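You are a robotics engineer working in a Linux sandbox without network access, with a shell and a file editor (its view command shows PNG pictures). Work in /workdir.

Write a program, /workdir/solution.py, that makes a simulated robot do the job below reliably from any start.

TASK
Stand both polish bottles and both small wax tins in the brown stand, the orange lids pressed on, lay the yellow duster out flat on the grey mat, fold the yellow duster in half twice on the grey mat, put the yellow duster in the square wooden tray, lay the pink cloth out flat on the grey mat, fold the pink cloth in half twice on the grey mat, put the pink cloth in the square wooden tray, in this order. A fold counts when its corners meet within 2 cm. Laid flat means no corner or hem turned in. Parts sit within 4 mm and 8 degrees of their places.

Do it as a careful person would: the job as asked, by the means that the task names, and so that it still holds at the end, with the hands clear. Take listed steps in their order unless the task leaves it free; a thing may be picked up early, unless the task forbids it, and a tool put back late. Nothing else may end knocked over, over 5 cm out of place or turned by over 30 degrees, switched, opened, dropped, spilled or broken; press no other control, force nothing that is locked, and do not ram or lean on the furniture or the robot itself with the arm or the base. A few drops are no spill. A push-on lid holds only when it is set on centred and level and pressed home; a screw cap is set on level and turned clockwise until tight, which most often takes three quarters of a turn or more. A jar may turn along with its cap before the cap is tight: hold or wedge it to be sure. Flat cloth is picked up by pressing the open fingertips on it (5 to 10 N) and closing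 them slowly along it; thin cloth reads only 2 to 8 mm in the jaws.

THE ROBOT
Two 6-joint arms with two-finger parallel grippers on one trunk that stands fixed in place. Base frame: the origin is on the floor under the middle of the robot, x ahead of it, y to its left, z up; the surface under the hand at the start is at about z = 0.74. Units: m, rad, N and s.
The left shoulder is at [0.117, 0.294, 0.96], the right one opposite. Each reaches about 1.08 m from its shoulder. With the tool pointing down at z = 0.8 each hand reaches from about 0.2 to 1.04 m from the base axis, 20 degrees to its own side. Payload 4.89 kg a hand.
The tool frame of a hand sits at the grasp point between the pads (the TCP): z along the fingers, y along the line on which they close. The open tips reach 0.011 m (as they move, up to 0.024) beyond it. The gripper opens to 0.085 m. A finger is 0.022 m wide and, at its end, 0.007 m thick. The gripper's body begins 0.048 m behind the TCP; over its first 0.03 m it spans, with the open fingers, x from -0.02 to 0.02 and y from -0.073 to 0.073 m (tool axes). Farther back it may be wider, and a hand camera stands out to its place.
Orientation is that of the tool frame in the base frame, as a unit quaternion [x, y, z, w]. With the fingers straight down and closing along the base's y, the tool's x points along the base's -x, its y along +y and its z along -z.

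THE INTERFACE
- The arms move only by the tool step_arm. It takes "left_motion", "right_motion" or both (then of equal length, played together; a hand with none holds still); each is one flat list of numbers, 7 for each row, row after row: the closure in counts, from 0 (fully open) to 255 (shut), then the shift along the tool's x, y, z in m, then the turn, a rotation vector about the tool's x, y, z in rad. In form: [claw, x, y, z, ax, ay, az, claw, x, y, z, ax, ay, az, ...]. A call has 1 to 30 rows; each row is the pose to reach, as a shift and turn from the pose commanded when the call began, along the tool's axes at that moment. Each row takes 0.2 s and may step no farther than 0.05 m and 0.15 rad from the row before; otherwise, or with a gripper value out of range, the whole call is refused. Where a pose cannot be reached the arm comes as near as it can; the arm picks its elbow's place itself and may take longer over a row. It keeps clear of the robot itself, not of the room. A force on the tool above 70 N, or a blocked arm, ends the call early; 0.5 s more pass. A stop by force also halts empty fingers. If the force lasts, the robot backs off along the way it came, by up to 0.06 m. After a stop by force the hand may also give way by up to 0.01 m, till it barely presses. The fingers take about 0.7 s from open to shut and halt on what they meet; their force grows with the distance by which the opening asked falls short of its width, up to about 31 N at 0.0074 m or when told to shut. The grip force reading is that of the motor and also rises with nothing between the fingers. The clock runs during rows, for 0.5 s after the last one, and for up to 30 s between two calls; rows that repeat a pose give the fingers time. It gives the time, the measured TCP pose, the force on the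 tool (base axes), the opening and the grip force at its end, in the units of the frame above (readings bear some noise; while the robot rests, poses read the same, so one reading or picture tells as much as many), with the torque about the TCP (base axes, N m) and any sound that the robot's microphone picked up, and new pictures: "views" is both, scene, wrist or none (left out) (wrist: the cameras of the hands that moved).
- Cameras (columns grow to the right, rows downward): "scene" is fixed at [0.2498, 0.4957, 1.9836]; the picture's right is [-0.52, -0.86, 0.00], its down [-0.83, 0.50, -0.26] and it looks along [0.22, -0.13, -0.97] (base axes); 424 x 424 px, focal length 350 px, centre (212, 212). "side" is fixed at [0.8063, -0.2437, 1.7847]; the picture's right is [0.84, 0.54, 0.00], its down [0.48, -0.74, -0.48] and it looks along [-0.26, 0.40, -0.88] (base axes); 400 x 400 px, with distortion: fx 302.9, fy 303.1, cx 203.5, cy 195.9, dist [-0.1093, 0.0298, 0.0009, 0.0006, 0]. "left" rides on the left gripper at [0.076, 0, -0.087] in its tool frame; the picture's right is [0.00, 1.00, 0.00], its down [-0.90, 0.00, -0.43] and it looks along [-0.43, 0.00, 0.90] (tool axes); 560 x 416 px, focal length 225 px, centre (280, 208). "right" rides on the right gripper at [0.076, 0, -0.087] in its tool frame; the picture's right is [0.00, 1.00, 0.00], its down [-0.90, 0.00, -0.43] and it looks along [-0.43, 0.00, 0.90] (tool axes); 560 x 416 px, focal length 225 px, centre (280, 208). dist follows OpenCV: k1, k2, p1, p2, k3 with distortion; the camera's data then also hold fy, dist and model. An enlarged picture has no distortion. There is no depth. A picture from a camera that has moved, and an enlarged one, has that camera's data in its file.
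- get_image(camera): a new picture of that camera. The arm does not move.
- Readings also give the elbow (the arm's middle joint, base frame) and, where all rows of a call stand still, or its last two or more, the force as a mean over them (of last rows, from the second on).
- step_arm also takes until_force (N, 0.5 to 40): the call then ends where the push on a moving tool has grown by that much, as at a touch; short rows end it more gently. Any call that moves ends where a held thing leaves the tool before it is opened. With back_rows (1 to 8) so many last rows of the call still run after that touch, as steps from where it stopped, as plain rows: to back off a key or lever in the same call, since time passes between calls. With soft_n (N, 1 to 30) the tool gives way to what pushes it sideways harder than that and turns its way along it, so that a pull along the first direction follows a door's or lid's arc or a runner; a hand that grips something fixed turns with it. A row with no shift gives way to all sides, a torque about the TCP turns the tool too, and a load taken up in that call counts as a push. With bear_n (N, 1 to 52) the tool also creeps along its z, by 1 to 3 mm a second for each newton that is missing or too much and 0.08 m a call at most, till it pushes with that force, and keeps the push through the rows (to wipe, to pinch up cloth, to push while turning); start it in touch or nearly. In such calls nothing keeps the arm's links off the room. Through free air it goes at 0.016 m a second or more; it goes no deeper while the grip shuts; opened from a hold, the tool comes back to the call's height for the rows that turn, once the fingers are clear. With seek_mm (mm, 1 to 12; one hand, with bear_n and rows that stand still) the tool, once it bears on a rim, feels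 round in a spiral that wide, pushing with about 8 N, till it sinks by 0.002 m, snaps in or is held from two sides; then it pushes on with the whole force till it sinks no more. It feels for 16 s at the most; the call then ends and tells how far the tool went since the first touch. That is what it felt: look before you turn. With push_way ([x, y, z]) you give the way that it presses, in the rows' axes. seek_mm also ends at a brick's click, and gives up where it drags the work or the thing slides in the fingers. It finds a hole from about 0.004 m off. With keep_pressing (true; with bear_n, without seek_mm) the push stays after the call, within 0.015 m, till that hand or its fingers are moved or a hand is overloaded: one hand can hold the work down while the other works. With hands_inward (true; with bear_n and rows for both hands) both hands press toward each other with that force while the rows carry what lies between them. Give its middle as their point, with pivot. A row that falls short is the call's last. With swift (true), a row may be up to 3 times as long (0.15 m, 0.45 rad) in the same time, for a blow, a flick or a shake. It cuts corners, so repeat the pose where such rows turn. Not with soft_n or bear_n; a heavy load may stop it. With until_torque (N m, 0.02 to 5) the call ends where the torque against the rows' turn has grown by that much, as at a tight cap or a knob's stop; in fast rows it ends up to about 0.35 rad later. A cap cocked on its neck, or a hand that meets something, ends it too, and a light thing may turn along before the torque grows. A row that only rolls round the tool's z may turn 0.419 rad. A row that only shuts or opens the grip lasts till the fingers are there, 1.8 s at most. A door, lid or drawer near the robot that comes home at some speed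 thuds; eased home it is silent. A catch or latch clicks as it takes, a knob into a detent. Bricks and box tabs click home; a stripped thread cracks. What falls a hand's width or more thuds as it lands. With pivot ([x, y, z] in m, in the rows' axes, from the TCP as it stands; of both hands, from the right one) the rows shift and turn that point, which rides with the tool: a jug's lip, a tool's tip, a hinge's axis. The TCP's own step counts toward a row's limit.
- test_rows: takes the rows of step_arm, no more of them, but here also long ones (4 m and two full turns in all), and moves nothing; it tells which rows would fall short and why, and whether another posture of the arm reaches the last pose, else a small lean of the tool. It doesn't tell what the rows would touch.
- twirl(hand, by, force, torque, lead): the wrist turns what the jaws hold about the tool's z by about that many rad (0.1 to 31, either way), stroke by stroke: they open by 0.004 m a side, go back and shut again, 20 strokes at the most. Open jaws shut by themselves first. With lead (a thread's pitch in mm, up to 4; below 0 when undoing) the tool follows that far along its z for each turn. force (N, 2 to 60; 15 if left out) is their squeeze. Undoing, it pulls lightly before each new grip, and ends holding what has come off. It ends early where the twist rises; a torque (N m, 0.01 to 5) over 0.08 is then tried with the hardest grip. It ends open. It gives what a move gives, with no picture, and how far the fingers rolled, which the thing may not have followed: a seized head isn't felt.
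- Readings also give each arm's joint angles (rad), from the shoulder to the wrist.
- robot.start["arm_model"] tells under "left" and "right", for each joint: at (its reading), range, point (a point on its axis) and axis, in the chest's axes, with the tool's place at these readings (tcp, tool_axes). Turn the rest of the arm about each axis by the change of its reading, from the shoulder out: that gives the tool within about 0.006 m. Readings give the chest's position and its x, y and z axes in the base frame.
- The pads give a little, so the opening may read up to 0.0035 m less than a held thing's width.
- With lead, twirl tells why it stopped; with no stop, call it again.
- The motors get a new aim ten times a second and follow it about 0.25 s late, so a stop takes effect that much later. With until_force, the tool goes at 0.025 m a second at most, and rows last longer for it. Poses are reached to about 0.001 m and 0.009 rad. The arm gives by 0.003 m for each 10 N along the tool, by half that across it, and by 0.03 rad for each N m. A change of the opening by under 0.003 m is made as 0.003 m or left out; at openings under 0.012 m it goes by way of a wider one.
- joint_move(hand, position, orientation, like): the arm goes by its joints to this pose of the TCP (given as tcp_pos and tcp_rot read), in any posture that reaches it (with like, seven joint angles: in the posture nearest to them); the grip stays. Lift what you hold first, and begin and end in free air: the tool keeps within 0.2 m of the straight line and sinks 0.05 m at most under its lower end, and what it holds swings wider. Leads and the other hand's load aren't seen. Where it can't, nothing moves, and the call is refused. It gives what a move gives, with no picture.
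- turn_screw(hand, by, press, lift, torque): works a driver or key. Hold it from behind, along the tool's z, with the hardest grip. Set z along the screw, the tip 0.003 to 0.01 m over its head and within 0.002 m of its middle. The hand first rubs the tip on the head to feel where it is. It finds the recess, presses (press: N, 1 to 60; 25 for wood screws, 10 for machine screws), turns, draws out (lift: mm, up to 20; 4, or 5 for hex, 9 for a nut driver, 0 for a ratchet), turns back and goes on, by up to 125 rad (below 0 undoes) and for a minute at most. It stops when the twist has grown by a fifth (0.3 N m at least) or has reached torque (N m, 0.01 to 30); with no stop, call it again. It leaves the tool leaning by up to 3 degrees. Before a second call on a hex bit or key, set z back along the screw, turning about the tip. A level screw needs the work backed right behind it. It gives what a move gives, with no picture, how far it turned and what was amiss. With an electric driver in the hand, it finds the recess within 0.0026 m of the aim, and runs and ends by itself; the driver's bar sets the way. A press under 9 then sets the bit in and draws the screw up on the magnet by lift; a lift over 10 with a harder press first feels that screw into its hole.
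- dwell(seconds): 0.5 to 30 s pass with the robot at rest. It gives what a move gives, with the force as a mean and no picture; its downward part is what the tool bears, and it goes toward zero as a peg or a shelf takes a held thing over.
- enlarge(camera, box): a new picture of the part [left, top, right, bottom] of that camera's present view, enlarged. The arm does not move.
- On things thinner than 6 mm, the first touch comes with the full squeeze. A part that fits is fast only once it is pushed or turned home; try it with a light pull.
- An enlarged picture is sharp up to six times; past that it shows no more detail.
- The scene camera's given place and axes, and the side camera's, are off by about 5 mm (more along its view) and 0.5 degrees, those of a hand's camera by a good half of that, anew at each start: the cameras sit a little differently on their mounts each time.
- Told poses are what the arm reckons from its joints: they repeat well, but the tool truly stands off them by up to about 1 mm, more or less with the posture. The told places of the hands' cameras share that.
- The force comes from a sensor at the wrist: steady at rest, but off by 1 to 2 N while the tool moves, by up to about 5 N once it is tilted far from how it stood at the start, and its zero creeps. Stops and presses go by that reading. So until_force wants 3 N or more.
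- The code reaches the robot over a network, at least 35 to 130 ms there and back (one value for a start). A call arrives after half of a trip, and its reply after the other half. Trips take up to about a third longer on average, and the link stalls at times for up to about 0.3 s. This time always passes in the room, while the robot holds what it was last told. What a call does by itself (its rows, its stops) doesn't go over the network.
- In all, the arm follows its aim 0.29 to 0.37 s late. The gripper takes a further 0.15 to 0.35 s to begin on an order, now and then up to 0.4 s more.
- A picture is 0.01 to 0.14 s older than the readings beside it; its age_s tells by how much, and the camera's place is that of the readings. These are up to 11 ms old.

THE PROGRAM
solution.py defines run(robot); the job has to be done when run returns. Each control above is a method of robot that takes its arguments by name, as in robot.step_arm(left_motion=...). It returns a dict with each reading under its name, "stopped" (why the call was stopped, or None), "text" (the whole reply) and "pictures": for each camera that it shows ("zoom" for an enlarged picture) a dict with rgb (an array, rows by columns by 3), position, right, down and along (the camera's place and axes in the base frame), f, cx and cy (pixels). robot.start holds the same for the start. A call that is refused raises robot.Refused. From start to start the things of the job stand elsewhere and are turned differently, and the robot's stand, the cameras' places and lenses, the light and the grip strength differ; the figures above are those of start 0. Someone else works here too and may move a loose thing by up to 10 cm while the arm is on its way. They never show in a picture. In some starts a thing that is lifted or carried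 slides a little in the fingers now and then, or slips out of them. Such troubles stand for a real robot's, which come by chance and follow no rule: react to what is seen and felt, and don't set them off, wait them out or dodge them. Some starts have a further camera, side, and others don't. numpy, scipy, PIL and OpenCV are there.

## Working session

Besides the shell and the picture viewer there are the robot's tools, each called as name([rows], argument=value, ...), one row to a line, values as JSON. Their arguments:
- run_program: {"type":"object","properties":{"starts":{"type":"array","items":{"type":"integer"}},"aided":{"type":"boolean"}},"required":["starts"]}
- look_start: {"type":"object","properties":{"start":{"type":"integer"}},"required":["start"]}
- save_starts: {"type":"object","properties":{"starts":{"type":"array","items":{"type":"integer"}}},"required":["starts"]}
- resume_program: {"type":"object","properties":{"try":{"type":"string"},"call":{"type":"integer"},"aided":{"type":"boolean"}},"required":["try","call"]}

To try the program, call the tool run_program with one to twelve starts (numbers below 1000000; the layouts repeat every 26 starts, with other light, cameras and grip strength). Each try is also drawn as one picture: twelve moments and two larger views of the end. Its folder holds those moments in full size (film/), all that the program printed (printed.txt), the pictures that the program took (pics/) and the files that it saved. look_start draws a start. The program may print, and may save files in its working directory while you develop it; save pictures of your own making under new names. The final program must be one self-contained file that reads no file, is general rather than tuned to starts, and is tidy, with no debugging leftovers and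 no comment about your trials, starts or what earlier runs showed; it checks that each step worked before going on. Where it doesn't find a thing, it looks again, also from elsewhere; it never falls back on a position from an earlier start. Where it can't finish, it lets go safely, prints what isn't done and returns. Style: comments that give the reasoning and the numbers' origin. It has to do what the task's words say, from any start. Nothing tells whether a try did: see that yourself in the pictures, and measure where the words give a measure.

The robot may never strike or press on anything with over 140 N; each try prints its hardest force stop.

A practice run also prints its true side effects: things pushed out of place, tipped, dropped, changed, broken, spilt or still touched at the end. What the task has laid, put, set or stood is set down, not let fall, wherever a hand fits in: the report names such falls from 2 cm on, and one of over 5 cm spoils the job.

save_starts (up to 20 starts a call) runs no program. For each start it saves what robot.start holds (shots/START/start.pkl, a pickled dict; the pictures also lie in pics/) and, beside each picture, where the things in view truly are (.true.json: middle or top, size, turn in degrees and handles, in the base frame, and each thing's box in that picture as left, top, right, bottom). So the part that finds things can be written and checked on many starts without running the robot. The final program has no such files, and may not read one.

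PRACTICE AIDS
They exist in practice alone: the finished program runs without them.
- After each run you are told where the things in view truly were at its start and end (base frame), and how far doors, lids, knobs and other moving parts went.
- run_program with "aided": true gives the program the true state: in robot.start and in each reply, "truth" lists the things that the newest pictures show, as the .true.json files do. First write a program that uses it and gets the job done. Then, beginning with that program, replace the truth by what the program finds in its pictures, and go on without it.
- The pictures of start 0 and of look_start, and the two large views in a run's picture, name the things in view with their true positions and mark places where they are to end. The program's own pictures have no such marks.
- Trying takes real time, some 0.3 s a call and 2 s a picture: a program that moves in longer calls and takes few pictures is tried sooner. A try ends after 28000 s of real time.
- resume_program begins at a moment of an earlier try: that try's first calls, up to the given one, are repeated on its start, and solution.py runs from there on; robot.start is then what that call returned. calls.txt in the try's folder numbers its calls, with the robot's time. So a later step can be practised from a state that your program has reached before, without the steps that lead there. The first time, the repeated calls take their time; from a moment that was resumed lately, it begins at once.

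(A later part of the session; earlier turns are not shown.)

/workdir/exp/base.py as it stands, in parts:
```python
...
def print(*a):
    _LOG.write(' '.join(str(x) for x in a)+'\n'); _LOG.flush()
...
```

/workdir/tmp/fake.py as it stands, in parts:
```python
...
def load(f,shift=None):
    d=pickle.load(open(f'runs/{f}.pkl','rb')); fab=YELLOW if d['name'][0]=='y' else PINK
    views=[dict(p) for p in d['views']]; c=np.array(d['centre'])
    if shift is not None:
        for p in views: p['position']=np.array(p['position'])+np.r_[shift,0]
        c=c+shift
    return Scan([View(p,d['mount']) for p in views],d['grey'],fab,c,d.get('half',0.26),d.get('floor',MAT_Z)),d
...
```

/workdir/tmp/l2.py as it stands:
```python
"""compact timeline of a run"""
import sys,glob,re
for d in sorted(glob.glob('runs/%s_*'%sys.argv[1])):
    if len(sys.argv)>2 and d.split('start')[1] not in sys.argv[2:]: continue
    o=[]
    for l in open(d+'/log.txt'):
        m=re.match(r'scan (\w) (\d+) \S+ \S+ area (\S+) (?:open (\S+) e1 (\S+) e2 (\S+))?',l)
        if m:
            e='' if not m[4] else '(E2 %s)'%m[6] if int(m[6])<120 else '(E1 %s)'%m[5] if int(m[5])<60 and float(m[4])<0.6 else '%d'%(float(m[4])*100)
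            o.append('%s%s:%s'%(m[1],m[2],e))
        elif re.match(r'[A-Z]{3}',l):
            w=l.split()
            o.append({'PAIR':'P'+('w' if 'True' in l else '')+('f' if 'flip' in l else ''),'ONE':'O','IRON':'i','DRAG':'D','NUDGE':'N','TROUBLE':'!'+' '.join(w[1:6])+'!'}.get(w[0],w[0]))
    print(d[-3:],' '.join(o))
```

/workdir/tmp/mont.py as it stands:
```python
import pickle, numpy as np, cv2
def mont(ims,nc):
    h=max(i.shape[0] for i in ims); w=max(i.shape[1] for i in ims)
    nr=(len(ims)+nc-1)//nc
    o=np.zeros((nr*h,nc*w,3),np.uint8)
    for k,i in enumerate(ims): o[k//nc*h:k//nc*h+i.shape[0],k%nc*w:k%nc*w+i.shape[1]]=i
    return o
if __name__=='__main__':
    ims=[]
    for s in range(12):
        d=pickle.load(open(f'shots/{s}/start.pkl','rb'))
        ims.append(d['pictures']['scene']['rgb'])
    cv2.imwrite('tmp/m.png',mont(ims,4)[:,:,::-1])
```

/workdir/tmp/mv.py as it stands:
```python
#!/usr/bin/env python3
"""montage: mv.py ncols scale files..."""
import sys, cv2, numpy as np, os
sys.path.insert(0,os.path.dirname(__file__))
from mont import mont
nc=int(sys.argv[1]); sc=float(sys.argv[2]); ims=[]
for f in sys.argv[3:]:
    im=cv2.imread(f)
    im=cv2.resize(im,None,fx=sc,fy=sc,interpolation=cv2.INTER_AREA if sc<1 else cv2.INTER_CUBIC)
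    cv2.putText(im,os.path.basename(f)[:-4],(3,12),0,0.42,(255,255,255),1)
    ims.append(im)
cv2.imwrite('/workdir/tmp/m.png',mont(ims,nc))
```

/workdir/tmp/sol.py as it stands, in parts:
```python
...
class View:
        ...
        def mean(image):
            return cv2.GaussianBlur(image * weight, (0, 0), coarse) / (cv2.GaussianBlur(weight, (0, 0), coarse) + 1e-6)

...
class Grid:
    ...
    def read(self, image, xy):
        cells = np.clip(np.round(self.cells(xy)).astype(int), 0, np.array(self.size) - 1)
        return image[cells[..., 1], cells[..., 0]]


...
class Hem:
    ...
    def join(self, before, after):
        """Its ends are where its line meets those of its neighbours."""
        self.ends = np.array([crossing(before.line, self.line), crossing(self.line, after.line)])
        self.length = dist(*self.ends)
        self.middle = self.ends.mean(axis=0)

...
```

run_program(starts=[158,159,160,161,163,166,167,174,175,176,179,183], aided=true)

```text
start 158: the program ran to its end; ended at 760 s after 392 calls; force stops 0; side effects: none; picture: runs/072_start158/film.png
truly, at the start (base frame, m): small wax tin middle [0.302, -0.018, 0.758], turned -65.0 degrees; polish bottle middle [0.431, 0.201, 0.783], turned 89.0 degrees; small wax tin middle [0.421, -0.043, 0.758], turned 47.0 degrees; polish bottle middle [0.447, 0.033, 0.783], turned 118.0 degrees; orange tin lid middle [0.355, 0.215, 0.747], turned -59.0 degrees; orange tin lid middle [0.371, 0.124, 0.747], turned 146.0 degrees; yellow duster middle [0.408, 0.911, 0.761], its own corners [[0.447, 0.8, 0.747], [0.44, 0.892, 0.741], [0.396, 1.058, 0.753], [0.431, 0.835, 0.768]], 24% lying open; grey mat top [0.555, 0.505, 0.742], turned -90.0 degrees; cloth tray top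 [0.736, 0.096, 0.747], turned -96.0 degrees; pink cloth middle [0.63, 0.925, 0.757], its own corners [[0.614, 1.04, 0.741], [0.61, 0.925, 0.741], [0.638, 0.772, 0.741], [0.559, 0.98, 0.746]], 32% lying open; brown polish stand middle [0.54, 0.094, 0.755], turned -90.0 degrees; orange t-shirt middle [0.505, -0.244, 0.752], its own corners (two of the hem, then the upper outer ends) [[0.311, -0.241, 0.745], [0.307, -0.254, 0.765], [0.459, -0.326, 0.759], [0.454, -0.164, 0.759]], the middle of its top edge [0.615, -0.258, 0.759], 37% lying open; square wooden tray middle [0.736, 0.096, 0.757], turned -96.0 degrees
truly, at the end (base frame, m): small wax tin middle [0.302, -0.018, 0.758], turned -65.0 degrees; polish bottle middle [0.431, 0.201, 0.783], turned 89.0 degrees; small wax tin middle [0.421, -0.043, 0.758], turned 47.0 degrees; polish bottle middle [0.447, 0.033, 0.783], turned 118.0 degrees; orange tin lid middle [0.355, 0.215, 0.747], turned -59.0 degrees; orange tin lid middle [0.371, 0.124, 0.747], turned 146.0 degrees; yellow duster middle [0.582, 0.445, 0.744], its own corners [[0.731, 0.596, 0.75], [0.745, 0.305, 0.743], [0.433, 0.292, 0.747], [0.421, 0.581, 0.751]], 99% lying open; grey mat top [0.555, 0.505, 0.742], turned -90.0 degrees; cloth tray top [0.736, 0.096, 0.747], turned -96.0 degrees; pink cloth middle [0.63, 0.925, 0.757], its own corners [[0.614, 1.04, 0.741], [0.61, 0.925, 0.741], [0.638, 0.772, 0.741], [0.559, 0.98, 0.746]], 32% lying open; square wooden tray middle [0.736, 0.096, 0.757], turned -96.0 degrees; brown polish stand middle [0.54, 0.094, 0.755], turned -90.0 degrees
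Not done: skipped
Not done: the yellow duster is not laid flat

start 159: the program ran to its end; ended at 689 s after 362 calls; force stops 0; side effects: none; picture: runs/072_start159/film.png
truly, at the start (base frame, m): small wax tin middle [0.399, -0.076, 0.758], turned 14.0 degrees; polish bottle middle [0.44, -0.148, 0.783], turned -51.0 degrees; small wax tin middle [0.496, -0.044, 0.758], turned -74.0 degrees; polish bottle middle [0.378, 0.015, 0.783], turned -159.0 degrees; orange tin lid middle [0.344, -0.177, 0.747], turned -64.0 degrees; orange tin lid middle [0.494, 0.054, 0.747], turned -16.0 degrees; yellow duster middle [0.465, 0.808, 0.759], its own corners [[0.449, 0.692, 0.742], [0.496, 0.772, 0.741], [0.451, 0.917, 0.759], [0.423, 0.727, 0.76]], 19% lying open; grey mat top [0.605, 0.355, 0.742], turned -90.0 degrees; cloth tray top [0.776, -0.075, 0.747], turned -86.0 degrees; pink cloth middle [0.734, 0.73, 0.763], its own corners [[0.707, 0.823, 0.741], [0.712, 0.777, 0.741], [0.723, 0.674, 0.783], [0.68, 0.757, 0.741]], 24% lying open; brown polish stand middle [0.59, -0.056, 0.755], turned -90.0 degrees; square wooden tray middle [0.776, -0.075, 0.757], turned -86.0 degrees
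truly, at the end (base frame, m): small wax tin middle [0.399, -0.076, 0.758], turned 14.0 degrees; polish bottle middle [0.44, -0.148, 0.783], turned -51.0 degrees; small wax tin middle [0.496, -0.044, 0.758], turned -74.0 degrees; polish bottle middle [0.378, 0.015, 0.783], turned -159.0 degrees; orange tin lid middle [0.344, -0.177, 0.747], turned -64.0 degrees; orange tin lid middle [0.494, 0.054, 0.747], turned -16.0 degrees; yellow duster middle [0.781, -0.104, 0.751], its own corners [[0.855, -0.032, 0.754], [0.851, -0.033, 0.748], [0.856, -0.031, 0.749], [0.849, -0.028, 0.753]], 26% lying open; grey mat top [0.605, 0.355, 0.742], turned -90.0 degrees; cloth tray top [0.776, -0.075, 0.747], turned -86.0 degrees; pink cloth middle [0.756, 0.195, 0.746], its own corners [[0.828, 0.266, 0.743], [0.822, 0.261, 0.756], [0.819, 0.283, 0.751], [0.826, 0.269, 0.744]], 27% lying open; square wooden tray middle [0.776, -0.075, 0.757], turned -86.0 degrees; brown polish stand middle [0.59, -0.056, 0.755], turned -90.0 degrees; orange t-shirt middle [0.555, -0.394, 0.752], its own corners (two of the hem, then the upper outer ends) [[0.361, -0.391, 0.745], [0.357, -0.404, 0.765], [0.509, -0.476, 0.759], [0.504, -0.314, 0.759]], the middle of its top edge [0.665, -0.408, 0.759], 37% lying open
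Not done: skipped
Not done: the pink cloth is not in the tray

start 160: the program ran to its end; ended at 715 s after 371 calls; force stops 0; side effects: none; picture: runs/072_start160/film.png
truly, at the start (base frame, m): small wax tin middle [0.603, -0.519, 0.758], turned -146.0 degrees; polish bottle middle [0.615, -0.437, 0.783], turned -141.0 degrees; small wax tin middle [0.684, -0.509, 0.758], turned 162.0 degrees; polish bottle middle [0.767, -0.455, 0.783], turned 123.0 degrees; orange tin lid middle [0.61, -0.313, 0.747], turned 65.0 degrees; orange tin lid middle [0.751, -0.331, 0.747], turned 87.0 degrees; yellow duster middle [0.75, 0.447, 0.761], its own corners [[0.77, 0.332, 0.741], [0.776, 0.414, 0.741], [0.716, 0.541, 0.757], [0.744, 0.373, 0.752]], 19% lying open; grey mat top [0.855, 0.005, 0.742], turned -90.0 degrees; cloth tray top [1.027, -0.394, 0.747], turned -89.0 degrees; pink cloth middle [0.995, 0.378, 0.759], its own corners [[1.006, 0.479, 0.741], [0.982, 0.394, 0.741], [0.96, 0.345, 0.783], [0.971, 0.466, 0.741]], 26% lying open; brown polish stand middle [0.84, -0.406, 0.755], turned -90.0 degrees
truly, at the end (base frame, m): small wax tin middle [0.603, -0.519, 0.758], turned -146.0 degrees; polish bottle middle [0.615, -0.437, 0.783], turned -141.0 degrees; small wax tin middle [0.684, -0.509, 0.758], turned 162.0 degrees; polish bottle middle [0.767, -0.455, 0.783], turned 123.0 degrees; orange tin lid middle [0.61, -0.313, 0.747], turned 65.0 degrees; orange tin lid middle [0.751, -0.331, 0.747], turned 87.0 degrees; yellow duster middle [1.007, -0.42, 0.751], its own corners [[1.079, -0.353, 0.748], [1.064, -0.361, 0.767], [1.069, -0.337, 0.748], [1.078, -0.344, 0.748]], 27% lying open; grey mat top [0.855,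 0.005, 0.742], turned -90.0 degrees; cloth tray top [1.027, -0.394, 0.747], turned -89.0 degrees; pink cloth middle [0.873, -0.016, 0.746], its own corners [[0.772, -0.196, 0.744], [0.995, -0.13, 0.774], [1.001, 0.14, 0.743], [0.706, 0.115, 0.743]], 84% lying open; square wooden tray middle [1.027, -0.394, 0.757], turned -89.0 degrees; brown polish stand middle [0.84, -0.406, 0.755], turned -90.0 degrees
Not done: skipped
Not done: the pink cloth is not laid flat

start 161: the program ran to its end; ended at 846 s after 420 calls; force stops 0; side effects: none; picture: runs/072_start161/film.png
truly, at the start (base frame, m): small wax tin middle [0.473, -0.028, 0.758], turned -100.0 degrees; polish bottle middle [0.4, -0.1, 0.783], turned 48.0 degrees; small wax tin middle [0.545, -0.06, 0.758], turned 179.0 degrees; polish bottle middle [0.56, 0.097, 0.783], turned -22.0 degrees; orange tin lid middle [0.454, 0.053, 0.747], turned 118.0 degrees; orange tin lid middle [0.41, 0.143, 0.748], turned 135.0 degrees; yellow duster middle [0.46, 0.831, 0.759], its own corners [[0.511, 0.729, 0.741], [0.498, 0.805, 0.741], [0.404, 0.932, 0.741], [0.489, 0.766, 0.761]], 21% lying open; grey mat top [0.655, 0.405, 0.742], turned -90.0 degrees; cloth tray top [0.85, -0.008, 0.747], turned -93.0 degrees; pink cloth middle [0.705, 0.827, 0.764], its own corners [[0.726, 0.934, 0.741], [0.7, 0.858, 0.741], [0.686, 0.785, 0.778], [0.681, 0.873, 0.741]], 23% lying open; brown polish stand middle [0.64, -0.006, 0.755], turned -90.0 degrees; square wooden tray middle [0.85, -0.008, 0.757], turned -93.0 degrees; orange t-shirt middle [0.605, -0.344, 0.752], its own corners (two of the hem, then the upper outer ends) [[0.411, -0.341, 0.745], [0.407, -0.354, 0.765], [0.559, -0.426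, 0.759], [0.554, -0.264, 0.759]], the middle of its top edge [0.715, -0.358, 0.759], 37% lying open
truly, at the end (base frame, m): small wax tin middle [0.473, -0.028, 0.758], turned -100.0 degrees; polish bottle middle [0.4, -0.1, 0.783], turned 48.0 degrees; small wax tin middle [0.545, -0.06, 0.758], turned 179.0 degrees; polish bottle middle [0.56, 0.097, 0.783], turned -22.0 degrees; orange tin lid middle [0.454, 0.053, 0.747], turned 118.0 degrees; orange tin lid middle [0.41, 0.143, 0.748], turned 135.0 degrees; yellow duster middle [0.621, 0.266, 0.744], its own corners [[0.768, 0.193, 0.748], [0.474, 0.195, 0.751], [0.472, 0.191, 0.748], [0.77, 0.192, 0.744]], 52% lying open; grey mat top [0.655, 0.405, 0.742], turned -90.0 degrees; cloth tray top [0.85, -0.008, 0.747], turned -93.0 degrees; pink cloth middle [0.705, 0.827, 0.764], its own corners [[0.726, 0.934, 0.741], [0.7, 0.858, 0.741], [0.686, 0.785, 0.778], [0.681, 0.873, 0.741]], 23% lying open; brown polish stand middle [0.64, -0.006, 0.755], turned -90.0 degrees; square wooden tray middle [0.85, -0.008, 0.757], turned -93.0 degrees; orange t-shirt middle [0.605, -0.344, 0.752], its own corners (two of the hem, then the upper outer ends) [[0.411, -0.341, 0.745], [0.407, -0.354, 0.765], [0.559, -0.426, 0.759], [0.554, -0.264, 0.759]], the middle of its top edge [0.715, -0.358, 0.759], 37% lying open
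Not done: skipped
Not done: the yellow duster is folded only once

start 163: the program ran to its end; ended at 700 s after 369 calls; force stops 0; side effects: none; picture: runs/072_start163/film.png
truly, at the start (base frame, m): small wax tin middle [0.45, -0.382, 0.758], turned -83.0 degrees; polish bottle middle [0.452, -0.454, 0.783], turned -134.0 degrees; small wax tin middle [0.537, -0.423, 0.758], turned -38.0 degrees; polish bottle middle [0.537, -0.301, 0.783], turned 8.0 degrees; orange tin lid middle [0.409, -0.283, 0.747], turned 174.0 degrees; orange tin lid middle [0.506, -0.524, 0.747], turned -77.0 degrees; yellow duster middle [0.509, 0.414, 0.761], its own corners [[0.48, 0.311, 0.741], [0.542, 0.38, 0.741], [0.491, 0.513, 0.774], [0.463, 0.331, 0.741]], 18% lying open; grey mat top [0.655, 0.005, 0.742], turned -90.0 degrees; cloth tray top [0.836, -0.401, 0.747], turned -89.0 degrees; pink cloth middle [0.767, 0.444, 0.759], its own corners [[0.737, 0.523, 0.741], [0.754, 0.45, 0.741], [0.733, 0.389, 0.78], [0.72, 0.513, 0.741]], 24% lying open; brown polish stand middle [0.64, -0.406, 0.755], turned -90.0 degrees; square wooden tray middle [0.836, -0.401, 0.757], turned -89.0 degrees
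truly, at the end (base frame, m): small wax tin middle [0.45, -0.382, 0.758], turned -83.0 degrees; polish bottle middle [0.452, -0.454, 0.783], turned -134.0 degrees; small wax tin middle [0.537, -0.423, 0.758], turned -38.0 degrees; polish bottle middle [0.537, -0.301, 0.783], turned 8.0 degrees; orange tin lid middle [0.409, -0.283, 0.747], turned 174.0 degrees; orange tin lid middle [0.506, -0.524, 0.747], turned -77.0 degrees; yellow duster middle [0.832, -0.432, 0.752], its own corners [[0.901, -0.358, 0.748], [0.894, -0.382, 0.769], [0.899, -0.353, 0.752], [0.901, -0.355, 0.75]], 25% lying open; grey mat top [0.655, 0.005, 0.742], turned -90.0 degrees; cloth tray top [0.836, -0.401, 0.747], turned -89.0 degrees; pink cloth middle [0.584, -0.045, 0.743], its own corners [[0.73, -0.191, 0.756], [0.458, -0.188, 0.743], [0.431, 0.11, 0.743], [0.729, 0.111, 0.743]], 99% lying open; brown polish stand middle [0.64, -0.406, 0.755], turned -90.0 degrees; square wooden tray middle [0.836, -0.401, 0.757], turned -89.0 degrees
Not done: skipped
Not done: the pink cloth is not laid flat

start 166: the program ran to its end; ended at 793 s after 411 calls; force stops 0; side effects: none; picture: runs/072_start166/film.png
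truly, at the start (base frame, m): small wax tin middle [0.327, -0.027, 0.758], turned 28.0 degrees; polish bottle middle [0.327, -0.102, 0.783], turned 19.0 degrees; small wax tin middle [0.307, 0.07, 0.758], turned -7.0 degrees; polish bottle middle [0.457, 0.028, 0.783], turned 117.0 degrees; orange tin lid middle [0.314, 0.144, 0.747], turned -77.0 degrees; orange tin lid middle [0.413, 0.136, 0.747], turned -131.0 degrees; yellow duster middle [0.39, 0.907, 0.761], its own corners [[0.413, 0.797, 0.741], [0.419, 0.872, 0.741], [0.351, 1.004, 0.753], [0.366, 0.818, 0.745]], 18% lying open; grey mat top [0.555, 0.455, 0.742], turned -90.0 degrees; cloth tray top [0.74, 0.05, 0.747], turned -86.0 degrees; pink cloth middle [0.625, 0.862, 0.761], its own corners [[0.582, 0.951, 0.741], [0.597, 0.879, 0.741], [0.578, 0.796, 0.78], [0.56, 0.903, 0.743]], 26% lying open; brown polish stand middle [0.54, 0.044, 0.755], turned -90.0 degrees; square wooden tray middle [0.74, 0.05, 0.757], turned -86.0 degrees
truly, at the end (base frame, m): small wax tin middle [0.327, -0.027, 0.758], turned 28.0 degrees; polish bottle middle [0.327, -0.102, 0.783], turned 19.0 degrees; small wax tin middle [0.307, 0.07, 0.758], turned -7.0 degrees; polish bottle middle [0.457, 0.028, 0.783], turned 117.0 degrees; orange tin lid middle [0.314, 0.144, 0.747], turned -77.0 degrees; orange tin lid middle [0.413, 0.136, 0.747], turned -131.0 degrees; yellow duster middle [0.597, 0.403, 0.746], its own corners [[0.437, 0.448, 0.748], [0.727, 0.486, 0.743], [0.75, 0.48, 0.743], [0.456, 0.472, 0.743]], 51% lying open; grey mat top [0.555, 0.455, 0.742], turned -90.0 degrees; cloth tray top [0.74, 0.05, 0.747], turned -86.0 degrees; pink cloth middle [0.625, 0.862, 0.761], its own corners [[0.582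, 0.951, 0.741], [0.597, 0.879, 0.741], [0.578, 0.796, 0.78], [0.56, 0.903, 0.743]], 26% lying open; square wooden tray middle [0.74, 0.05, 0.757], turned -86.0 degrees; brown polish stand middle [0.54, 0.044, 0.755], turned -90.0 degrees
Not done: skipped
Not done: the yellow duster is not laid flat

start 167: the program ran to its end; ended at 780 s after 428 calls; force stops 0; side effects: none; picture: runs/072_start167/film.png
truly, at the start (base frame, m): small wax tin middle [0.433, -0.052, 0.758], turned -59.0 degrees; polish bottle middle [0.32, -0.119, 0.783], turned 109.0 degrees; small wax tin middle [0.449, 0.024, 0.758], turned -178.0 degrees; polish bottle middle [0.47, -0.119, 0.783], turned -13.0 degrees; orange tin lid middle [0.335, 0.103, 0.747], turned 129.0 degrees; orange tin lid middle [0.427, 0.105, 0.747], turned 15.0 degrees; yellow duster middle [0.343, 0.834, 0.762], its own corners [[0.395, 0.735, 0.748], [0.392, 0.823, 0.741], [0.291, 0.922, 0.741], [0.366, 0.748, 0.758]], 18% lying open; grey mat top [0.555, 0.405, 0.742], turned -90.0 degrees; cloth tray top [0.737, -0.024, 0.747], turned -88.0 degrees; pink cloth middle [0.659, 0.849, 0.761], its own corners [[0.648, 0.94, 0.741], [0.657, 0.854, 0.741], [0.605, 0.804, 0.774], [0.644, 0.924, 0.741]], 24% lying open; brown polish stand middle [0.54, -0.006, 0.755], turned -90.0 degrees; square wooden tray middle [0.737, -0.024, 0.757], turned -88.0 degrees
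truly, at the end (base frame, m): small wax tin middle [0.433, -0.052, 0.758], turned -59.0 degrees; polish bottle middle [0.32, -0.119, 0.783], turned 109.0 degrees; small wax tin middle [0.449, 0.024, 0.758], turned -178.0 degrees; polish bottle middle [0.47, -0.119, 0.783], turned -13.0 degrees; orange tin lid middle [0.335, 0.103, 0.747], turned 129.0 degrees; orange tin lid middle [0.427, 0.105, 0.747], turned 15.0 degrees; yellow duster middle [0.737, -0.05, 0.751], its own corners [[0.663, 0.019, 0.752], [0.672, 0.008, 0.757], [0.656, 0.017, 0.748], [0.659, -0.004, 0.764]], 26% lying open; grey mat top [0.555, 0.405, 0.742], turned -90.0 degrees; cloth tray top [0.737, -0.024, 0.747], turned -88.0 degrees; pink cloth middle [0.659, 0.849, 0.761], its own corners [[0.648, 0.94, 0.741], [0.657, 0.854, 0.741], [0.605, 0.804, 0.774], [0.644, 0.924, 0.741]], 24% lying open; square wooden tray middle [0.737, -0.024, 0.757], turned -88.0 degrees; brown polish stand middle [0.54, -0.006, 0.755], turned -90.0 degrees; orange t-shirt middle [0.505, -0.344, 0.752], its own corners (two of the hem, then the upper outer ends) [[0.311, -0.341, 0.745], [0.307, -0.354, 0.765], [0.459, -0.426, 0.759], [0.454, -0.264, 0.759]], the middle of its top edge [0.615, -0.358, 0.759], 37% lying open
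Not done: skipped
Not done: the yellow duster is not in the tray

start 174: the program ran to its end; ended at 766 s after 391 calls; force stops 0; side effects: none; picture: runs/072_start174/film.png
truly, at the start (base frame, m): small wax tin middle [0.496, -0.166, 0.758], turned 7.0 degrees; polish bottle middle [0.589, -0.111, 0.783], turned -119.0 degrees; small wax tin middle [0.612, 0.012, 0.758], turned -80.0 degrees; polish bottle middle [0.545, 0.015, 0.783], turned 46.0 degrees; orange tin lid middle [0.591, 0.088, 0.748], turned 171.0 degrees; orange tin lid middle [0.466, -0.049, 0.747], turned 78.0 degrees; yellow duster middle [0.565, 0.773, 0.762], its own corners [[0.572, 0.663, 0.749], [0.6, 0.751, 0.741], [0.549, 0.862, 0.777], [0.548, 0.691, 0.759]], 18% lying open; grey mat top [0.705, 0.355, 0.742], turned -90.0 degrees; cloth tray top [0.886, -0.06, 0.747], turned -95.0 degrees; pink cloth middle [0.769, 0.784, 0.757], its own corners [[0.785, 0.863, 0.741], [0.773, 0.782, 0.741], [0.705, 0.761, 0.777], [0.73, 0.875, 0.744]], 28% lying open; brown polish stand middle [0.69, -0.056, 0.755], turned -90.0 degrees
truly, at the end (base frame, m): small wax tin middle [0.496, -0.166, 0.758], turned 7.0 degrees; polish bottle middle [0.589, -0.111, 0.783], turned -119.0 degrees; small wax tin middle [0.612, 0.012, 0.758], turned -80.0 degrees; polish bottle middle [0.545, 0.015, 0.783], turned 46.0 degrees; orange tin lid middle [0.59, 0.088, 0.748], turned 171.0 degrees; orange tin lid middle [0.466, -0.049, 0.747], turned 78.0 degrees; yellow duster middle [0.835, 0.306, 0.748], its own corners [[0.802, 0.468, 0.743], [0.75, 0.2, 0.753], [0.748, 0.191, 0.76], [0.817, 0.464, 0.745]], 38% lying open; grey mat top [0.705, 0.355, 0.742], turned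 -90.0 degrees; cloth tray top [0.886, -0.06, 0.747], turned -95.0 degrees; pink cloth middle [0.769, 0.784, 0.757], its own corners [[0.785, 0.863, 0.741], [0.773, 0.782, 0.741], [0.705, 0.761, 0.777], [0.73, 0.875, 0.744]], 28% lying open; brown polish stand middle [0.69, -0.056, 0.755], turned -90.0 degrees; square wooden tray middle [0.886, -0.06, 0.757], turned -95.0 degrees
Not done: skipped
Not done: the yellow duster is not laid flat

start 175: the program ran to its end; ended at 706 s after 362 calls; force stops 0; side effects: none; picture: runs/072_start175/film.png
truly, at the start (base frame, m): small wax tin middle [0.307, -0.107, 0.758], turned 38.0 degrees; polish bottle middle [0.353, -0.181, 0.783], turned 8.0 degrees; small wax tin middle [0.303, -0.025, 0.758], turned -10.0 degrees; polish bottle middle [0.387, -0.011, 0.783], turned -155.0 degrees; orange tin lid middle [0.255, 0.055, 0.747], turned -82.0 degrees; orange tin lid middle [0.355, 0.065, 0.747], turned -6.0 degrees; yellow duster middle [0.377, 0.779, 0.766], its own corners [[0.435, 0.68, 0.741], [0.424, 0.749, 0.741], [0.299, 0.865, 0.741], [0.407, 0.735, 0.772]], 17% lying open; grey mat top [0.505, 0.355, 0.742], turned -90.0 degrees; cloth tray top [0.687, -0.064, 0.747], turned -93.0 degrees; pink cloth middle [0.626, 0.806, 0.758], its own corners [[0.598, 0.891, 0.741], [0.597, 0.831, 0.741], [0.648, 0.65, 0.763], [0.551, 0.865, 0.742]], 30% lying open; brown polish stand middle [0.49, -0.056, 0.755], turned -90.0 degrees; square wooden tray middle [0.687, -0.064, 0.757], turned -93.0 degrees
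truly, at the end (base frame, m): small wax tin middle [0.307, -0.107, 0.758], turned 38.0 degrees; polish bottle middle [0.353, -0.181, 0.783], turned 8.0 degrees; small wax tin middle [0.303, -0.025, 0.758], turned -10.0 degrees; polish bottle middle [0.387, -0.011, 0.783], turned -155.0 degrees; orange tin lid middle [0.255, 0.055, 0.747], turned -82.0 degrees; orange tin lid middle [0.355, 0.065, 0.747], turned -6.0 degrees; yellow duster middle [0.697, 0.193, 0.749], its own corners [[0.636, 0.272, 0.747], [0.626, 0.273, 0.743], [0.63, 0.267, 0.743], [0.641, 0.255, 0.753]], 26% lying open; grey mat top [0.505, 0.355, 0.742], turned -90.0 degrees; cloth tray top [0.687, -0.064, 0.747], turned -93.0 degrees; pink cloth middle [0.626, 0.806, 0.758], its own corners [[0.598, 0.891, 0.741], [0.597, 0.831, 0.741], [0.648, 0.65, 0.763], [0.551, 0.865, 0.742]], 30% lying open; square wooden tray middle [0.687, -0.064, 0.757], turned -93.0 degrees; brown polish stand middle [0.49, -0.056, 0.755], turned -90.0 degrees; orange t-shirt middle [0.455, -0.394, 0.752], its own corners (two of the hem, then the upper outer ends) [[0.261, -0.391, 0.745], [0.257, -0.404, 0.765], [0.409, -0.476, 0.759], [0.404, -0.314, 0.759]], the middle of its top edge [0.565, -0.408, 0.759], 37% lying open
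Not done: skipped
Not done: the yellow duster is not in the tray

start 176: the program ran to its end; ended at 818 s after 418 calls; force stops 0; side effects: none; picture: runs/072_start176/film.png
truly, at the start (base frame, m): small wax tin middle [0.386, 0.063, 0.758], turned -71.0 degrees; polish bottle middle [0.421, -0.08, 0.783], turned 17.0 degrees; small wax tin middle [0.506, -0.063, 0.758], turned -96.0 degrees; polish bottle middle [0.348, -0.052, 0.783], turned -174.0 degrees; orange tin lid middle [0.408, 0.138, 0.747], turned 179.0 degrees; orange tin lid middle [0.509, 0.135, 0.747], turned -94.0 degrees; yellow duster middle [0.5, 0.921, 0.763], its own corners [[0.518, 0.807, 0.752], [0.538, 0.901, 0.741], [0.486, 1.033, 0.78], [0.503, 0.841, 0.765]], 19% lying open; grey mat top [0.605, 0.455, 0.742], turned -90.0 degrees; cloth tray top [0.79, 0.024, 0.747], turned -94.0 degrees; pink cloth middle [0.733, 0.833, 0.761], its own corners [[0.77, 0.926, 0.741], [0.73, 0.868, 0.745], [0.715, 0.799, 0.783], [0.711, 0.903, 0.752]], 24% lying open; brown polish stand middle [0.59, 0.044, 0.755], turned -90.0 degrees; square wooden tray middle [0.79, 0.024, 0.757], turned -94.0 degrees; orange t-shirt middle [0.555, -0.294, 0.752], its own corners (two of the hem, then the upper outer ends) [[0.361, -0.291, 0.745], [0.357, -0.304, 0.765], [0.509, -0.376, 0.759], [0.504, -0.214, 0.759]], the middle of its top edge [0.665, -0.308, 0.759], 37% lying open
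truly, at the end (base frame, m): small wax tin middle [0.386, 0.063, 0.758], turned -71.0 degrees; polish bottle middle [0.421, -0.08, 0.783], turned 17.0 degrees; small wax tin middle [0.506, -0.063, 0.758], turned -96.0 degrees; polish bottle middle [0.348, -0.052, 0.783], turned -174.0 degrees; orange tin lid middle [0.408, 0.138, 0.747], turned 179.0 degrees; orange tin lid middle [0.509, 0.135, 0.747], turned -94.0 degrees; yellow duster middle [0.784, 0.002, 0.751], its own corners [[0.862, 0.072, 0.75], [0.857, 0.072, 0.756], [0.86, 0.07, 0.756], [0.859, 0.064, 0.748]], 26% lying open; grey mat top [0.605, 0.455, 0.742], turned -90.0 degrees; cloth tray top [0.79, 0.024, 0.747], turned -94.0 degrees; pink cloth middle [0.621, 0.393, 0.745], its own corners [[0.772, 0.447, 0.751], [0.564, 0.25, 0.758], [0.571, 0.234, 0.743], [0.779, 0.439, 0.743]], 51% lying open; brown polish stand middle [0.59, 0.044, 0.755], turned -90.0 degrees
Not done: skipped
Not done: the pink cloth is not folded

start 179: the program ran to its end; ended at 766 s after 398 calls; force stops 0; side effects: none; picture: runs/072_start179/film.png
truly, at the start (base frame, m): small wax tin middle [0.543, -0.519, 0.758], turned -15.0 degrees; polish bottle middle [0.432, -0.474, 0.783], turned -84.0 degrees; small wax tin middle [0.519, -0.347, 0.758], turned 102.0 degrees; polish bottle middle [0.611, -0.454, 0.783], turned 12.0 degrees; orange tin lid middle [0.436, -0.389, 0.747], turned -170.0 degrees; orange tin lid middle [0.481, -0.258, 0.747], turned -164.0 degrees; yellow duster middle [0.558, 0.522, 0.758], its own corners [[0.612, 0.409, 0.748], [0.603, 0.505, 0.741], [0.487, 0.594, 0.763], [0.57, 0.444, 0.753]], 18% lying open; grey mat top [0.705, 0.055, 0.742],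 turned -90.0 degrees; cloth tray top [0.9, -0.344, 0.747], turned -91.0 degrees; pink cloth middle [0.799, 0.434, 0.761], its own corners [[0.854, 0.52, 0.741], [0.811, 0.45, 0.741], [0.776, 0.403, 0.782], [0.764, 0.533, 0.742]], 28% lying open; brown polish stand middle [0.69, -0.356, 0.755], turned -90.0 degrees
truly, at the end (base frame, m): small wax tin middle [0.543, -0.519, 0.758], turned -15.0 degrees; polish bottle middle [0.432, -0.474, 0.783], turned -84.0 degrees; small wax tin middle [0.519, -0.347, 0.758], turned 102.0 degrees; polish bottle middle [0.611, -0.454, 0.783], turned 12.0 degrees; orange tin lid middle [0.436, -0.389, 0.747], turned -170.0 degrees; orange tin lid middle [0.481, -0.258, 0.747], turned -164.0 degrees; yellow duster middle [0.899, -0.371, 0.752], its own corners [[0.827, -0.301, 0.754], [0.828, -0.304, 0.748], [0.824, -0.297, 0.75], [0.832, -0.3, 0.751]], 26% lying open; grey mat top [0.705, 0.055, 0.742], turned -90.0 degrees; cloth tray top [0.9, -0.344, 0.747], turned -91.0 degrees; pink cloth middle [0.706, -0.006, 0.744], its own corners [[0.582, 0.129, 0.743], [0.826, 0.129, 0.743], [0.855, -0.163, 0.743], [0.56, -0.162, 0.743]], 97% lying open; brown polish stand middle [0.69, -0.356, 0.755], turned -90.0 degrees; square wooden tray middle [0.9, -0.344, 0.757], turned -91.0 degrees; orange t-shirt middle [0.655, -0.694, 0.752], its own corners (two of the hem, then the upper outer ends) [[0.461, -0.691, 0.745], [0.457, -0.704, 0.765], [0.609, -0.776, 0.759], [0.604, -0.614, 0.759]], the middle of its top edge [0.765, -0.708, 0.759], 37% lying open
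Not done: skipped
Not done: the pink cloth is not laid flat

start 183: the program ran to its end; ended at 753 s after 399 calls; force stops 0; side effects: none; picture: runs/072_start183/film.png
truly, at the start (base frame, m): small wax tin middle [0.49, -0.154, 0.758], turned -113.0 degrees; polish bottle middle [0.591, -0.221, 0.783], turned 154.0 degrees; small wax tin middle [0.478, -0.073, 0.758], turned -165.0 degrees; polish bottle middle [0.575, -0.33, 0.783], turned -5.0 degrees; orange tin lid middle [0.567, -0.112, 0.747], turned -169.0 degrees; orange tin lid middle [0.643, -0.133, 0.747], turned -80.0 degrees; yellow duster middle [0.531, 0.687, 0.758], its own corners [[0.51, 0.57, 0.741], [0.57, 0.651, 0.741], [0.497, 0.799, 0.749], [0.545, 0.599, 0.75]], 20% lying open; grey mat top [0.755, 0.205, 0.742], turned -90.0 degrees; cloth tray top [0.936, -0.217, 0.747], turned -91.0 degrees; pink cloth middle [0.806, 0.578, 0.761], its own corners [[0.834, 0.679, 0.741], [0.806, 0.602, 0.741], [0.798, 0.528, 0.781], [0.788, 0.659, 0.742]], 24% lying open; brown polish stand middle [0.74, -0.206, 0.755], turned -90.0 degrees
truly, at the end (base frame, m): small wax tin middle [0.49, -0.154, 0.758], turned -113.0 degrees; polish bottle middle [0.591, -0.221, 0.783], turned 154.0 degrees; small wax tin middle [0.478, -0.073, 0.758], turned -165.0 degrees; polish bottle middle [0.575, -0.33, 0.783], turned -5.0 degrees; orange tin lid middle [0.567, -0.112, 0.747], turned -169.0 degrees; orange tin lid middle [0.643, -0.133, 0.747], turned -80.0 degrees; yellow duster middle [0.91, -0.239, 0.753], its own corners [[0.957, -0.147, 0.76], [0.969, -0.149, 0.754], [0.978, -0.155, 0.751], [0.942, -0.186, 0.764]], 26% lying open; grey mat top [0.755, 0.205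, 0.742], turned -90.0 degrees; cloth tray top [0.936, -0.217, 0.747], turned -91.0 degrees; pink cloth middle [0.855, 0.145, 0.744], its own corners [[0.991, 0.309, 0.749], [0.702, 0.287, 0.752], [0.718, -0.023, 0.743], [0.987, 0.02, 0.743]], 98% lying open; square wooden tray middle [0.936, -0.217, 0.757], turned -91.0 degrees; brown polish stand middle [0.74, -0.206, 0.755], turned -90.0 degrees
Not done: skipped
Not done: the pink cloth is not laid flat
```

```bash
cd /workdir; python3 tmp/l2.py 072 | cut -c1-520; cat tmp/g1.py
```

```text
158 PARTSFAILED CLOTH y1:24 O y2:51 N y3:51 O y4:45 Pw y5:91 D y6:97 i y7:97 N y8:99 FOLD1 y9:(E1 14) SHIFT y10:(E1 14) FOLD2 y11:(E2 49) UNFOLD O y12:(E1 20) Pw y13:(E1 33) Pw !a pinch caught too little! y14:(E1 33) P !a pinch caught too little! y15:(E1 32) P !a pinch caught too little! y16:(E1 30) P y17:48 P FAILED
159 PARTSFAILED CLOTH y1:19 O y2:33 Pw !a pinch caught too little! y3:35 P y4:97 FOLD1 y5:(E1 12) FOLD2 y6:(E2 23) SHIFT y7:(E2 22) STOW y8:(E2 9) DONE CLOTH p1:24 O p2:23 Pf p3:50 Pw p4:97 FOLD1 p5:(E1 14) FOLD2 p6:(E2 23) SHIFT FAILED
160 PARTSFAILED CLOTH y1:19 O y2:(E1 51) P y3:49 P y4:86 D y5:92 i i i y6:89 D y7:92 Pw y8:100 FOLD1 y9:(E1 25) FOLD2 y10:(E2 34) SHIFT y11:(E2 33) STOW y12:(E2 31) DONE CLOTH p1:26 O p2:27 P p3:50 Pw FAILED
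161 PARTSFAILED CLOTH y1:21 O y2:55 P y3:84 D y4:89 i i i i y5:99 FOLD1 y6:(E1 11) SHIFT y7:(E1 10) !no second fold is within! y8:(E1 10) !no second fold is within! y9:(E1 10) !no second fold is within! y10:(E1 10) !no second fold is within! y11:(E1 10) !no second fold is within! y12:(E1 10) Pw !a pinch caught too little! y13:(E1 11) Pw y14:100 FOLD1 y15:(E1 9) SHIFT y16:(E1 10) !no second fold is within! y17:(E1 10) !no second fold is within! y18:(E1 10) !no second fold is within! y19:(E1 10) !no second fold is wi
163 PARTSFAILED CLOTH y1:18 O y2:28 P y3:64 Pw y4:97 D y5:98 i y6:98 FOLD1 y7:(E1 25) FOLD2 y8:(E2 27) SHIFT y9:(E2 28) STOW !a pinch caught too little! y10:(E2 28) STOW !a pinch caught too little! y11:(E2 32) STOW y12:(E2 34) DONE CLOTH p1:24 O p2:28 P p3:69 P FAILED
166 PARTSFAILED CLOTH y1:18 O y2:28 N y3:30 Pf y4:49 P y5:80 D y6:92 D y7:97 i i y8:97 Pwf !a pinch caught too little! y9:97 Pf y10:98 D y11:99 D y12:98 i i y13:98 FOLD1 y14:(E1 26) FOLD2 y15:(E2 45) UNFOLD O y16:(E1 59) N y17:39 P !a pinch caught too little! y18:(E1 57) Pf FAILED
167 PARTSFAILED CLOTH y1:18 O y2:28 N y3:28 Pf y4:38 N y5:38 P y6:31 N y7:34 Pf y8:80 P y9:93 D y10:97 D y11:98 i y12:98 Pwf y13:100 D y14:98 i y15:97 D y16:98 i y17:98 FOLD1 y18:(E1 25) FOLD2 y19:(E2 27) SHIFT y20:(E2 27) STOW FAILED
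174 PARTSFAILED CLOTH y1:18 O y2:30 N y3:31 P y4:35 P y5:56 Pw y6:95 D y7:97 i y8:97 N y9:99 FOLD1 y10:(E1 7) FOLD2 y11:(E2 39) UNFOLD O !a pinch caught too little! y12:(E2 40) N y13:(E2 40) O !a pinch caught too little! y14:(E2 40) O y15:(E1 26) N y16:(E1 24) P y17:(E1 29) Pw !a pinch caught too little! FAILED
175 PARTSFAILED CLOTH y1:17 O y2:45 Pf y3:75 Pw y4:99 FOLD1 y5:(E1 13) FOLD2 y6:(E2 43) UNFOLD O y7:47 Pf y8:73 Pw y9:98 D y10:100 i y11:100 FOLD1 y12:(E1 8) FOLD2 y13:(E2 14) SHIFT y14:(E2 14) STOW !a pinch caught too little! FAILED
176 PARTSFAILED CLOTH y1:19 O y2:39 N y3:40 O y4:56 Pw y5:98 N y6:99 FOLD1 y7:(E1 19) SHIFT y8:(E1 18) FOLD2 y9:(E2 28) SHIFT y10:(E2 28) STOW y11:(E2 11) DONE CLOTH p1:24 O p2:28 N p3:35 Pw p4:44 P p5:96 D p6:97 i p7:97 N p8:99 FOLD1 FAILED
179 PARTSFAILED CLOTH y1:18 O y2:32 Pf y3:76 P y4:98 D y5:97 FOLD1 y6:(E1 11) FOLD2 y7:(E2 18) SHIFT y8:(E2 17) STOW y9:(E2 9) DONE CLOTH p1:28 O p2:42 Pwf !a pinch caught too little! p3:44 P p4:68 P p5:82 D p6:94 D p7:95 D p8:97 i i FAILED
183 PARTSFAILED CLOTH y1:20 O y2:33 Pf y3:64 Pwf y4:93 D y5:99 D y6:99 FOLD1 y7:(E1 17) FOLD2 y8:(E2 27) SHIFT y9:(E2 26) SHIFT y10:(E2 25) STOW !a pinch caught too little! y11:(E2 26) STOW !a pinch caught too little! y12:(E2 32) STOW y13:(E2 49) DONE CLOTH p1:24 O p2:31 N p3:33 Pf p4:70 P FAILED
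import sys,glob,re,ast,numpy as np
tag=sys.argv[2]
for d in sorted(glob.glob('runs/%s_*'%sys.argv[1])):
    L=open(d+'/log.txt').read().replace('array','').split('\n'); last=None
    for i,l in enumerate(L):
        if l.startswith('scan'): last=l
        if l.startswith(tag):
            j=next((k for k in range(i+1,len(L)) if L[k].startswith('scan')),None)
            if j is None: continue
            seg=L[i:j]
            e=lambda s: re.search(r'e1 (\d+) e2 (\d+)',s).groups()
            shut=next((s for s in seg if s.startswith('  shut')),''); lif=next((s for s in seg if s.startswith('  lifted')),''); laid=next((s for s in seg if s.startswith('  laid')),'')
            g=lambda s,k: [round(x[k]*1000,1) if k is not None else round(x*1000,1) for x in ast.literal_eval(s[s.index('['):])] if s else None
            w=last.split()
            o=[d[-3:],w[1]+w[2],'E',e(last)[0 if tag!='STOW' else 1],'->','/'.join(e(L[j])),'shut',g(shut,2),'lift',g(lif,0),'laid',g(laid,None), ' '.join(l.split()[1:3])]
            if len(sys.argv)>3:
                for t in sys.argv[3:]:
                    s=next((s for s in seg if s.startswith('    @ '+t)),None)
                    if s: o+=[t,s[s.index('['):].replace(' ','').replace('],[',' ')]
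            print(*o)
```

```bash
cd /workdir; cp -r src old/src_2145; cat > tmp/g2.py <<'E'
"""corners in the packet/strip frame: u toward the open side of the last fold, v across; sorted by truth order"""
import sys,glob,re,ast,numpy as np
for d in sorted(glob.glob('runs/%s_*'%sys.argv[1])):
    if len(sys.argv)>2 and d.split('start')[1] not in sys.argv[2:]: continue
    L=open(d+'/log.txt').read().replace('array','').split('\n'); act=None; info=''
    for l in L:
        if re.match('FOLD|STOW|SHIFT',l): act=l.split()[0]; info=' '.join(l.split()[1:5]) if act!='STOW' and act!='SHIFT' else ''
        elif re.match('[A-Z]{3}',l) and not l.startswith('TROUBLE'): act=None
        elif l.startswith('  lifted') and act: info+=' g'+str([round(x[0]*1000,1) for x in ast.literal_eval(l[l.index('['):])])
        elif l.startswith('scan') and '[[' in l:
            c=np.array(ast.literal_eval(l[l.index('[['):])); w=l.split()
            if act and act!='SHIFT':
                import pickle
                p=pickle.load(open('%s/scan_%s%02d.pkl'%(d,w[1],int(w[2])),'rb')); u=np.array(p['open_side'],float); v=np.array([-u[1],u[0]])
                q=np.column_stack([c[:,:2]@u,c[:,:2]@v,c[:,2]-p['floor']])*1000
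                if act=='FOLD1':
                    pr=[(0,1),(3,2)] if np.linalg.norm(c[0]-c[1])<np.linalg.norm(c[0]-c[3]) else [(0,3),(1,2)]
                    s=' '.join('%d-%d(%d,%d z%d,%d)'%(a,b,*(q[a,:2]-q[b,:2]).round(),q[a,2],q[b,2]) for a,b in pr)+' z0 '+str((prev[:,2]*1000-742).round().astype(int).tolist())
                else:
                    m=np.array(p['truth']['middle'][:2]) if 'middle' in p['truth'] else c[:,:2].mean(0)
                    sv=np.sign((c[:,:2].mean(0)-m)@v)
                    q[:,:2]-=[m@u*1000,m@v*1000]; q[:,1]*=sv
                    xy=np.linalg.norm(q[:,None,:2]-q[:,:2],axis=2).max()
                    s=' '.join('(%d,%d,%d)'%tuple(x.round()) for x in q)+' xy %d 3d %d'%(xy,np.linalg.norm(q[:,None]-q,axis=2).max())
                print(d[-3:],w[1]+w[2],act,s,'|',info)
            prev=c; act=None
E
python3 tmp/g2.py 072
```

```text
158 y9 FOLD1 0-3(-1,6 z14,1) 1-2(-1,14 z3,1) z0 [9, 1, 4, 12] | tip 0.85 span 0.268 g[2.4, 2.4]
158 y11 FOLD2 (13,0,11) (-28,0,1) (-3,0,2) (19,0,1) xy 47 3d 47 | hump 0.036 tip 0.85 g[4.1, 4.1]
159 y5 FOLD1 0-3(-6,2 z4,5) 1-2(-10,7 z5,7) z0 [1, 1, 1, 1] | tip 1.1 span 0.263 g[2.4, 2.4]
159 y6 FOLD2 (0,0,7) (-12,0,1) (2,0,1) (9,0,5) xy 21 3d 21 | hump 0.036 tip 1.1 g[3.6, 12.4]
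159 y8 STOW (-1,0,7) (-2,0,1) (0,0,2) (3,0,6) xy 4 3d 6 |  g[3.6]
159 p5 FOLD1 0-3(-4,-8 z8,9) 1-2(-9,-9 z9,4) z0 [1, 7, 1, 1] | tip 1.1 span 0.265 g[2.4, 2.4]
159 p6 FOLD2 (-3,0,1) (-9,0,14) (13,0,9) (0,0,2) xy 22 3d 22 | hump 0.05 tip 1.1 g[4.0, 10.0]
160 y9 FOLD1 0-3(-7,-4 z13,11) 1-2(-14,-16 z14,1) z0 [9, 11, 9, 1] | tip 1.1 span 0.265 g[2.2, 2.2]
160 y10 FOLD2 (-11,0,1) (-9,0,19) (19,0,1) (2,0,1) xy 30 3d 33 | hump 0.05 tip 1.1 g[3.3, 4.4]
160 y12 STOW (-5,0,1) (-12,0,20) (12,0,1) (4,0,1) xy 23 3d 30 |  g[3.0]
161 y6 FOLD1 0-3(-2,5 z3,1) 1-2(-8,8 z5,5) z0 [1, 3, 1, 9] | tip 1.1 span 0.266 g[2.4, 2.4]
161 y15 FOLD1 0-3(-5,1 z2,1) 1-2(-7,4 z8,4) z0 [1, 5, 1, 5] | tip 1.1 span 0.265 g[2.4, 2.4]
161 y23 FOLD1 0-3(-1,-1 z6,2) 1-2(-4,2 z9,6) z0 [5, 5, 1, 6] | tip 1.1 span 0.265 g[2.4, 2.4]
163 y7 FOLD1 0-3(-5,-2 z2,2) 1-2(-14,-14 z17,1) z0 [1, 15, 6, 1] | tip 1.1 span 0.26 g[2.6, 2.6]
163 y8 FOLD2 (-7,0,1) (-4,0,22) (5,0,3) (5,0,1) xy 12 3d 22 | hump 0.05 tip 1.1 g[3.8, 4.5]
163 y10 STOW (-6,0,1) (-3,0,23) (5,0,3) (4,0,2) xy 11 3d 22 |  g[2.6]
163 y11 STOW (-4,0,1) (-9,0,22) (7,0,3) (6,0,2) xy 16 3d 25 |  g[1.9]
163 y12 STOW (4,0,1) (-19,0,22) (9,0,5) (7,0,3) xy 28 3d 33 |  g[3.2]
166 y14 FOLD1 0-3(18,-3 z4,23) 1-2(0,-4 z10,13) z0 [8, 1, 13, 16] | tip 0.85 span 0.267 g[2.5, 2.5]
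166 y15 FOLD2 (11,0,8) (4,0,1) (-19,0,1) (4,0,26) xy 30 3d 33 | hump 0.05 tip 0.6 g[4.3, 4.0]
167 y18 FOLD1 0-3(0,-7 z1,14) 1-2(-13,-20 z1,8) z0 [16, 12, 4, 7] | tip 0.85 span 0.26 g[2.5, 2.5]
167 y19 FOLD2 (15,0,1) (-11,0,5) (0,0,1) (-5,0,17) xy 26 3d 26 | hump 0.05 tip 1.1 g[9.5, 3.5]
174 y10 FOLD1 0-3(-6,2 z6,8) 1-2(-4,4 z3,1) z0 [1, 1, 13, 1] | tip 1.1 span 0.267 g[2.4, 2.4]
174 y11 FOLD2 (-4,0,10) (-13,0,3) (-7,0,8) (24,0,4) xy 37 3d 37 | hump 0.036 tip 1.1 g[7.6, 4.8]
175 y5 FOLD1 0-3(-6,-6 z20,10) 1-2(-2,-3 z4,1) z0 [19, 1, 9, 1] | tip 0.85 span 0.265 g[2.4, 2.4]
175 y6 FOLD2 (-15,0,1) (-4,0,9) (13,0,4) (6,0,1) xy 27 3d 27 | hump 0.05 tip 1.1 g[4.8, 3.6]
175 y12 FOLD1 0-3(3,-1 z1,8) 1-2(-3,0 z12,16) z0 [9, 1, 12, 2] | tip 0.85 span 0.264 g[2.4, 2.4]
175 y13 FOLD2 (6,0,3) (3,0,1) (-5,0,1) (-5,0,10) xy 11 3d 13 | hump 0.05 tip 1.1 g[5.2, 10.4]
176 y7 FOLD1 0-3(15,-8 z2,11) 1-2(4,-5 z7,6) z0 [1, 1, 1, 10] | tip 1.1 span 0.269 g[2.3, 2.3]
176 y9 FOLD2 (6,0,2) (9,0,13) (4,0,13) (-17,0,4) xy 26 3d 27 | hump 0.036 tip 0.85 g[7.5, 6.0]
176 y11 STOW (3,0,3) (2,0,9) (1,0,9) (-6,0,1) xy 8 3d 11 |  g[3.9]
179 y6 FOLD1 0-3(2,-1 z3,1) 1-2(-6,-7 z7,1) z0 [1, 3, 4, 11] | tip 1.1 span 0.263 g[2.5, 2.5]
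179 y7 FOLD2 (3,0,4) (-11,0,1) (7,0,1) (1,0,3) xy 18 3d 18 | hump 0.05 tip 1.1 g[4.4, 4.0]
179 y9 STOW (0,0,7) (-4,0,1) (4,0,3) (0,0,4) xy 7 3d 7 |  g[3.6]
183 y7 FOLD1 0-3(9,11 z6,16) 1-2(4,9 z1,2) z0 [1, 7, 1, 14] | tip 1.1 span 0.26 g[2.3, 2.3]
183 y8 FOLD2 (10,0,8) (8,0,4) (-2,0,2) (-16,0,17) xy 25 3d 27 | hump 0.036 tip 1.1 g[4.9, 6.5]
183 y11 STOW (9,0,8) (7,0,4) (-2,0,2) (-14,0,19) xy 23 3d 25 |  g[2.3]
183 y12 STOW (10,0,10) (9,0,4) (0,0,2) (-19,0,18) xy 28 3d 31 |  g[2.3]
183 y13 STOW (12,0,13) (10,0,7) (3,0,4) (-26,0,17) xy 38 3d 38 |  g[4.0]
```

```bash
cd /workdir; python3 tmp/mv.py 6 0.6 runs/072_start159/peek_y06* runs/072_start159/peek_y07* runs/072_start179/peek_y08* runs/072_start163/peek_y09* runs/072_start163/peek_y11* runs/072_start183/peek_y10* runs/072_start183/peek_y12* runs/072_start175/peek_y14*  runs/072_start160/peek_y11* runs/072_start176/peek_y10*
```

```text
[ WARN:0@0.019] global loadsave.cpp:275 findDecoder imread_('runs/072_start159/peek_y06*'): can't open/read file: check file path/integrity
Traceback (most recent call last):
  File "/workdir/tmp/mv.py", line 9, in <module>
    im=cv2.resize(im,None,fx=sc,fy=sc,interpolation=cv2.INTER_AREA if sc<1 else cv2.INTER_CUBIC)
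cv2.error: OpenCV(4.12.0) /io/opencv/modules/imgproc/src/resize.cpp:4208: error: (-215:Assertion failed) !ssize.empty() in function 'resize'
```

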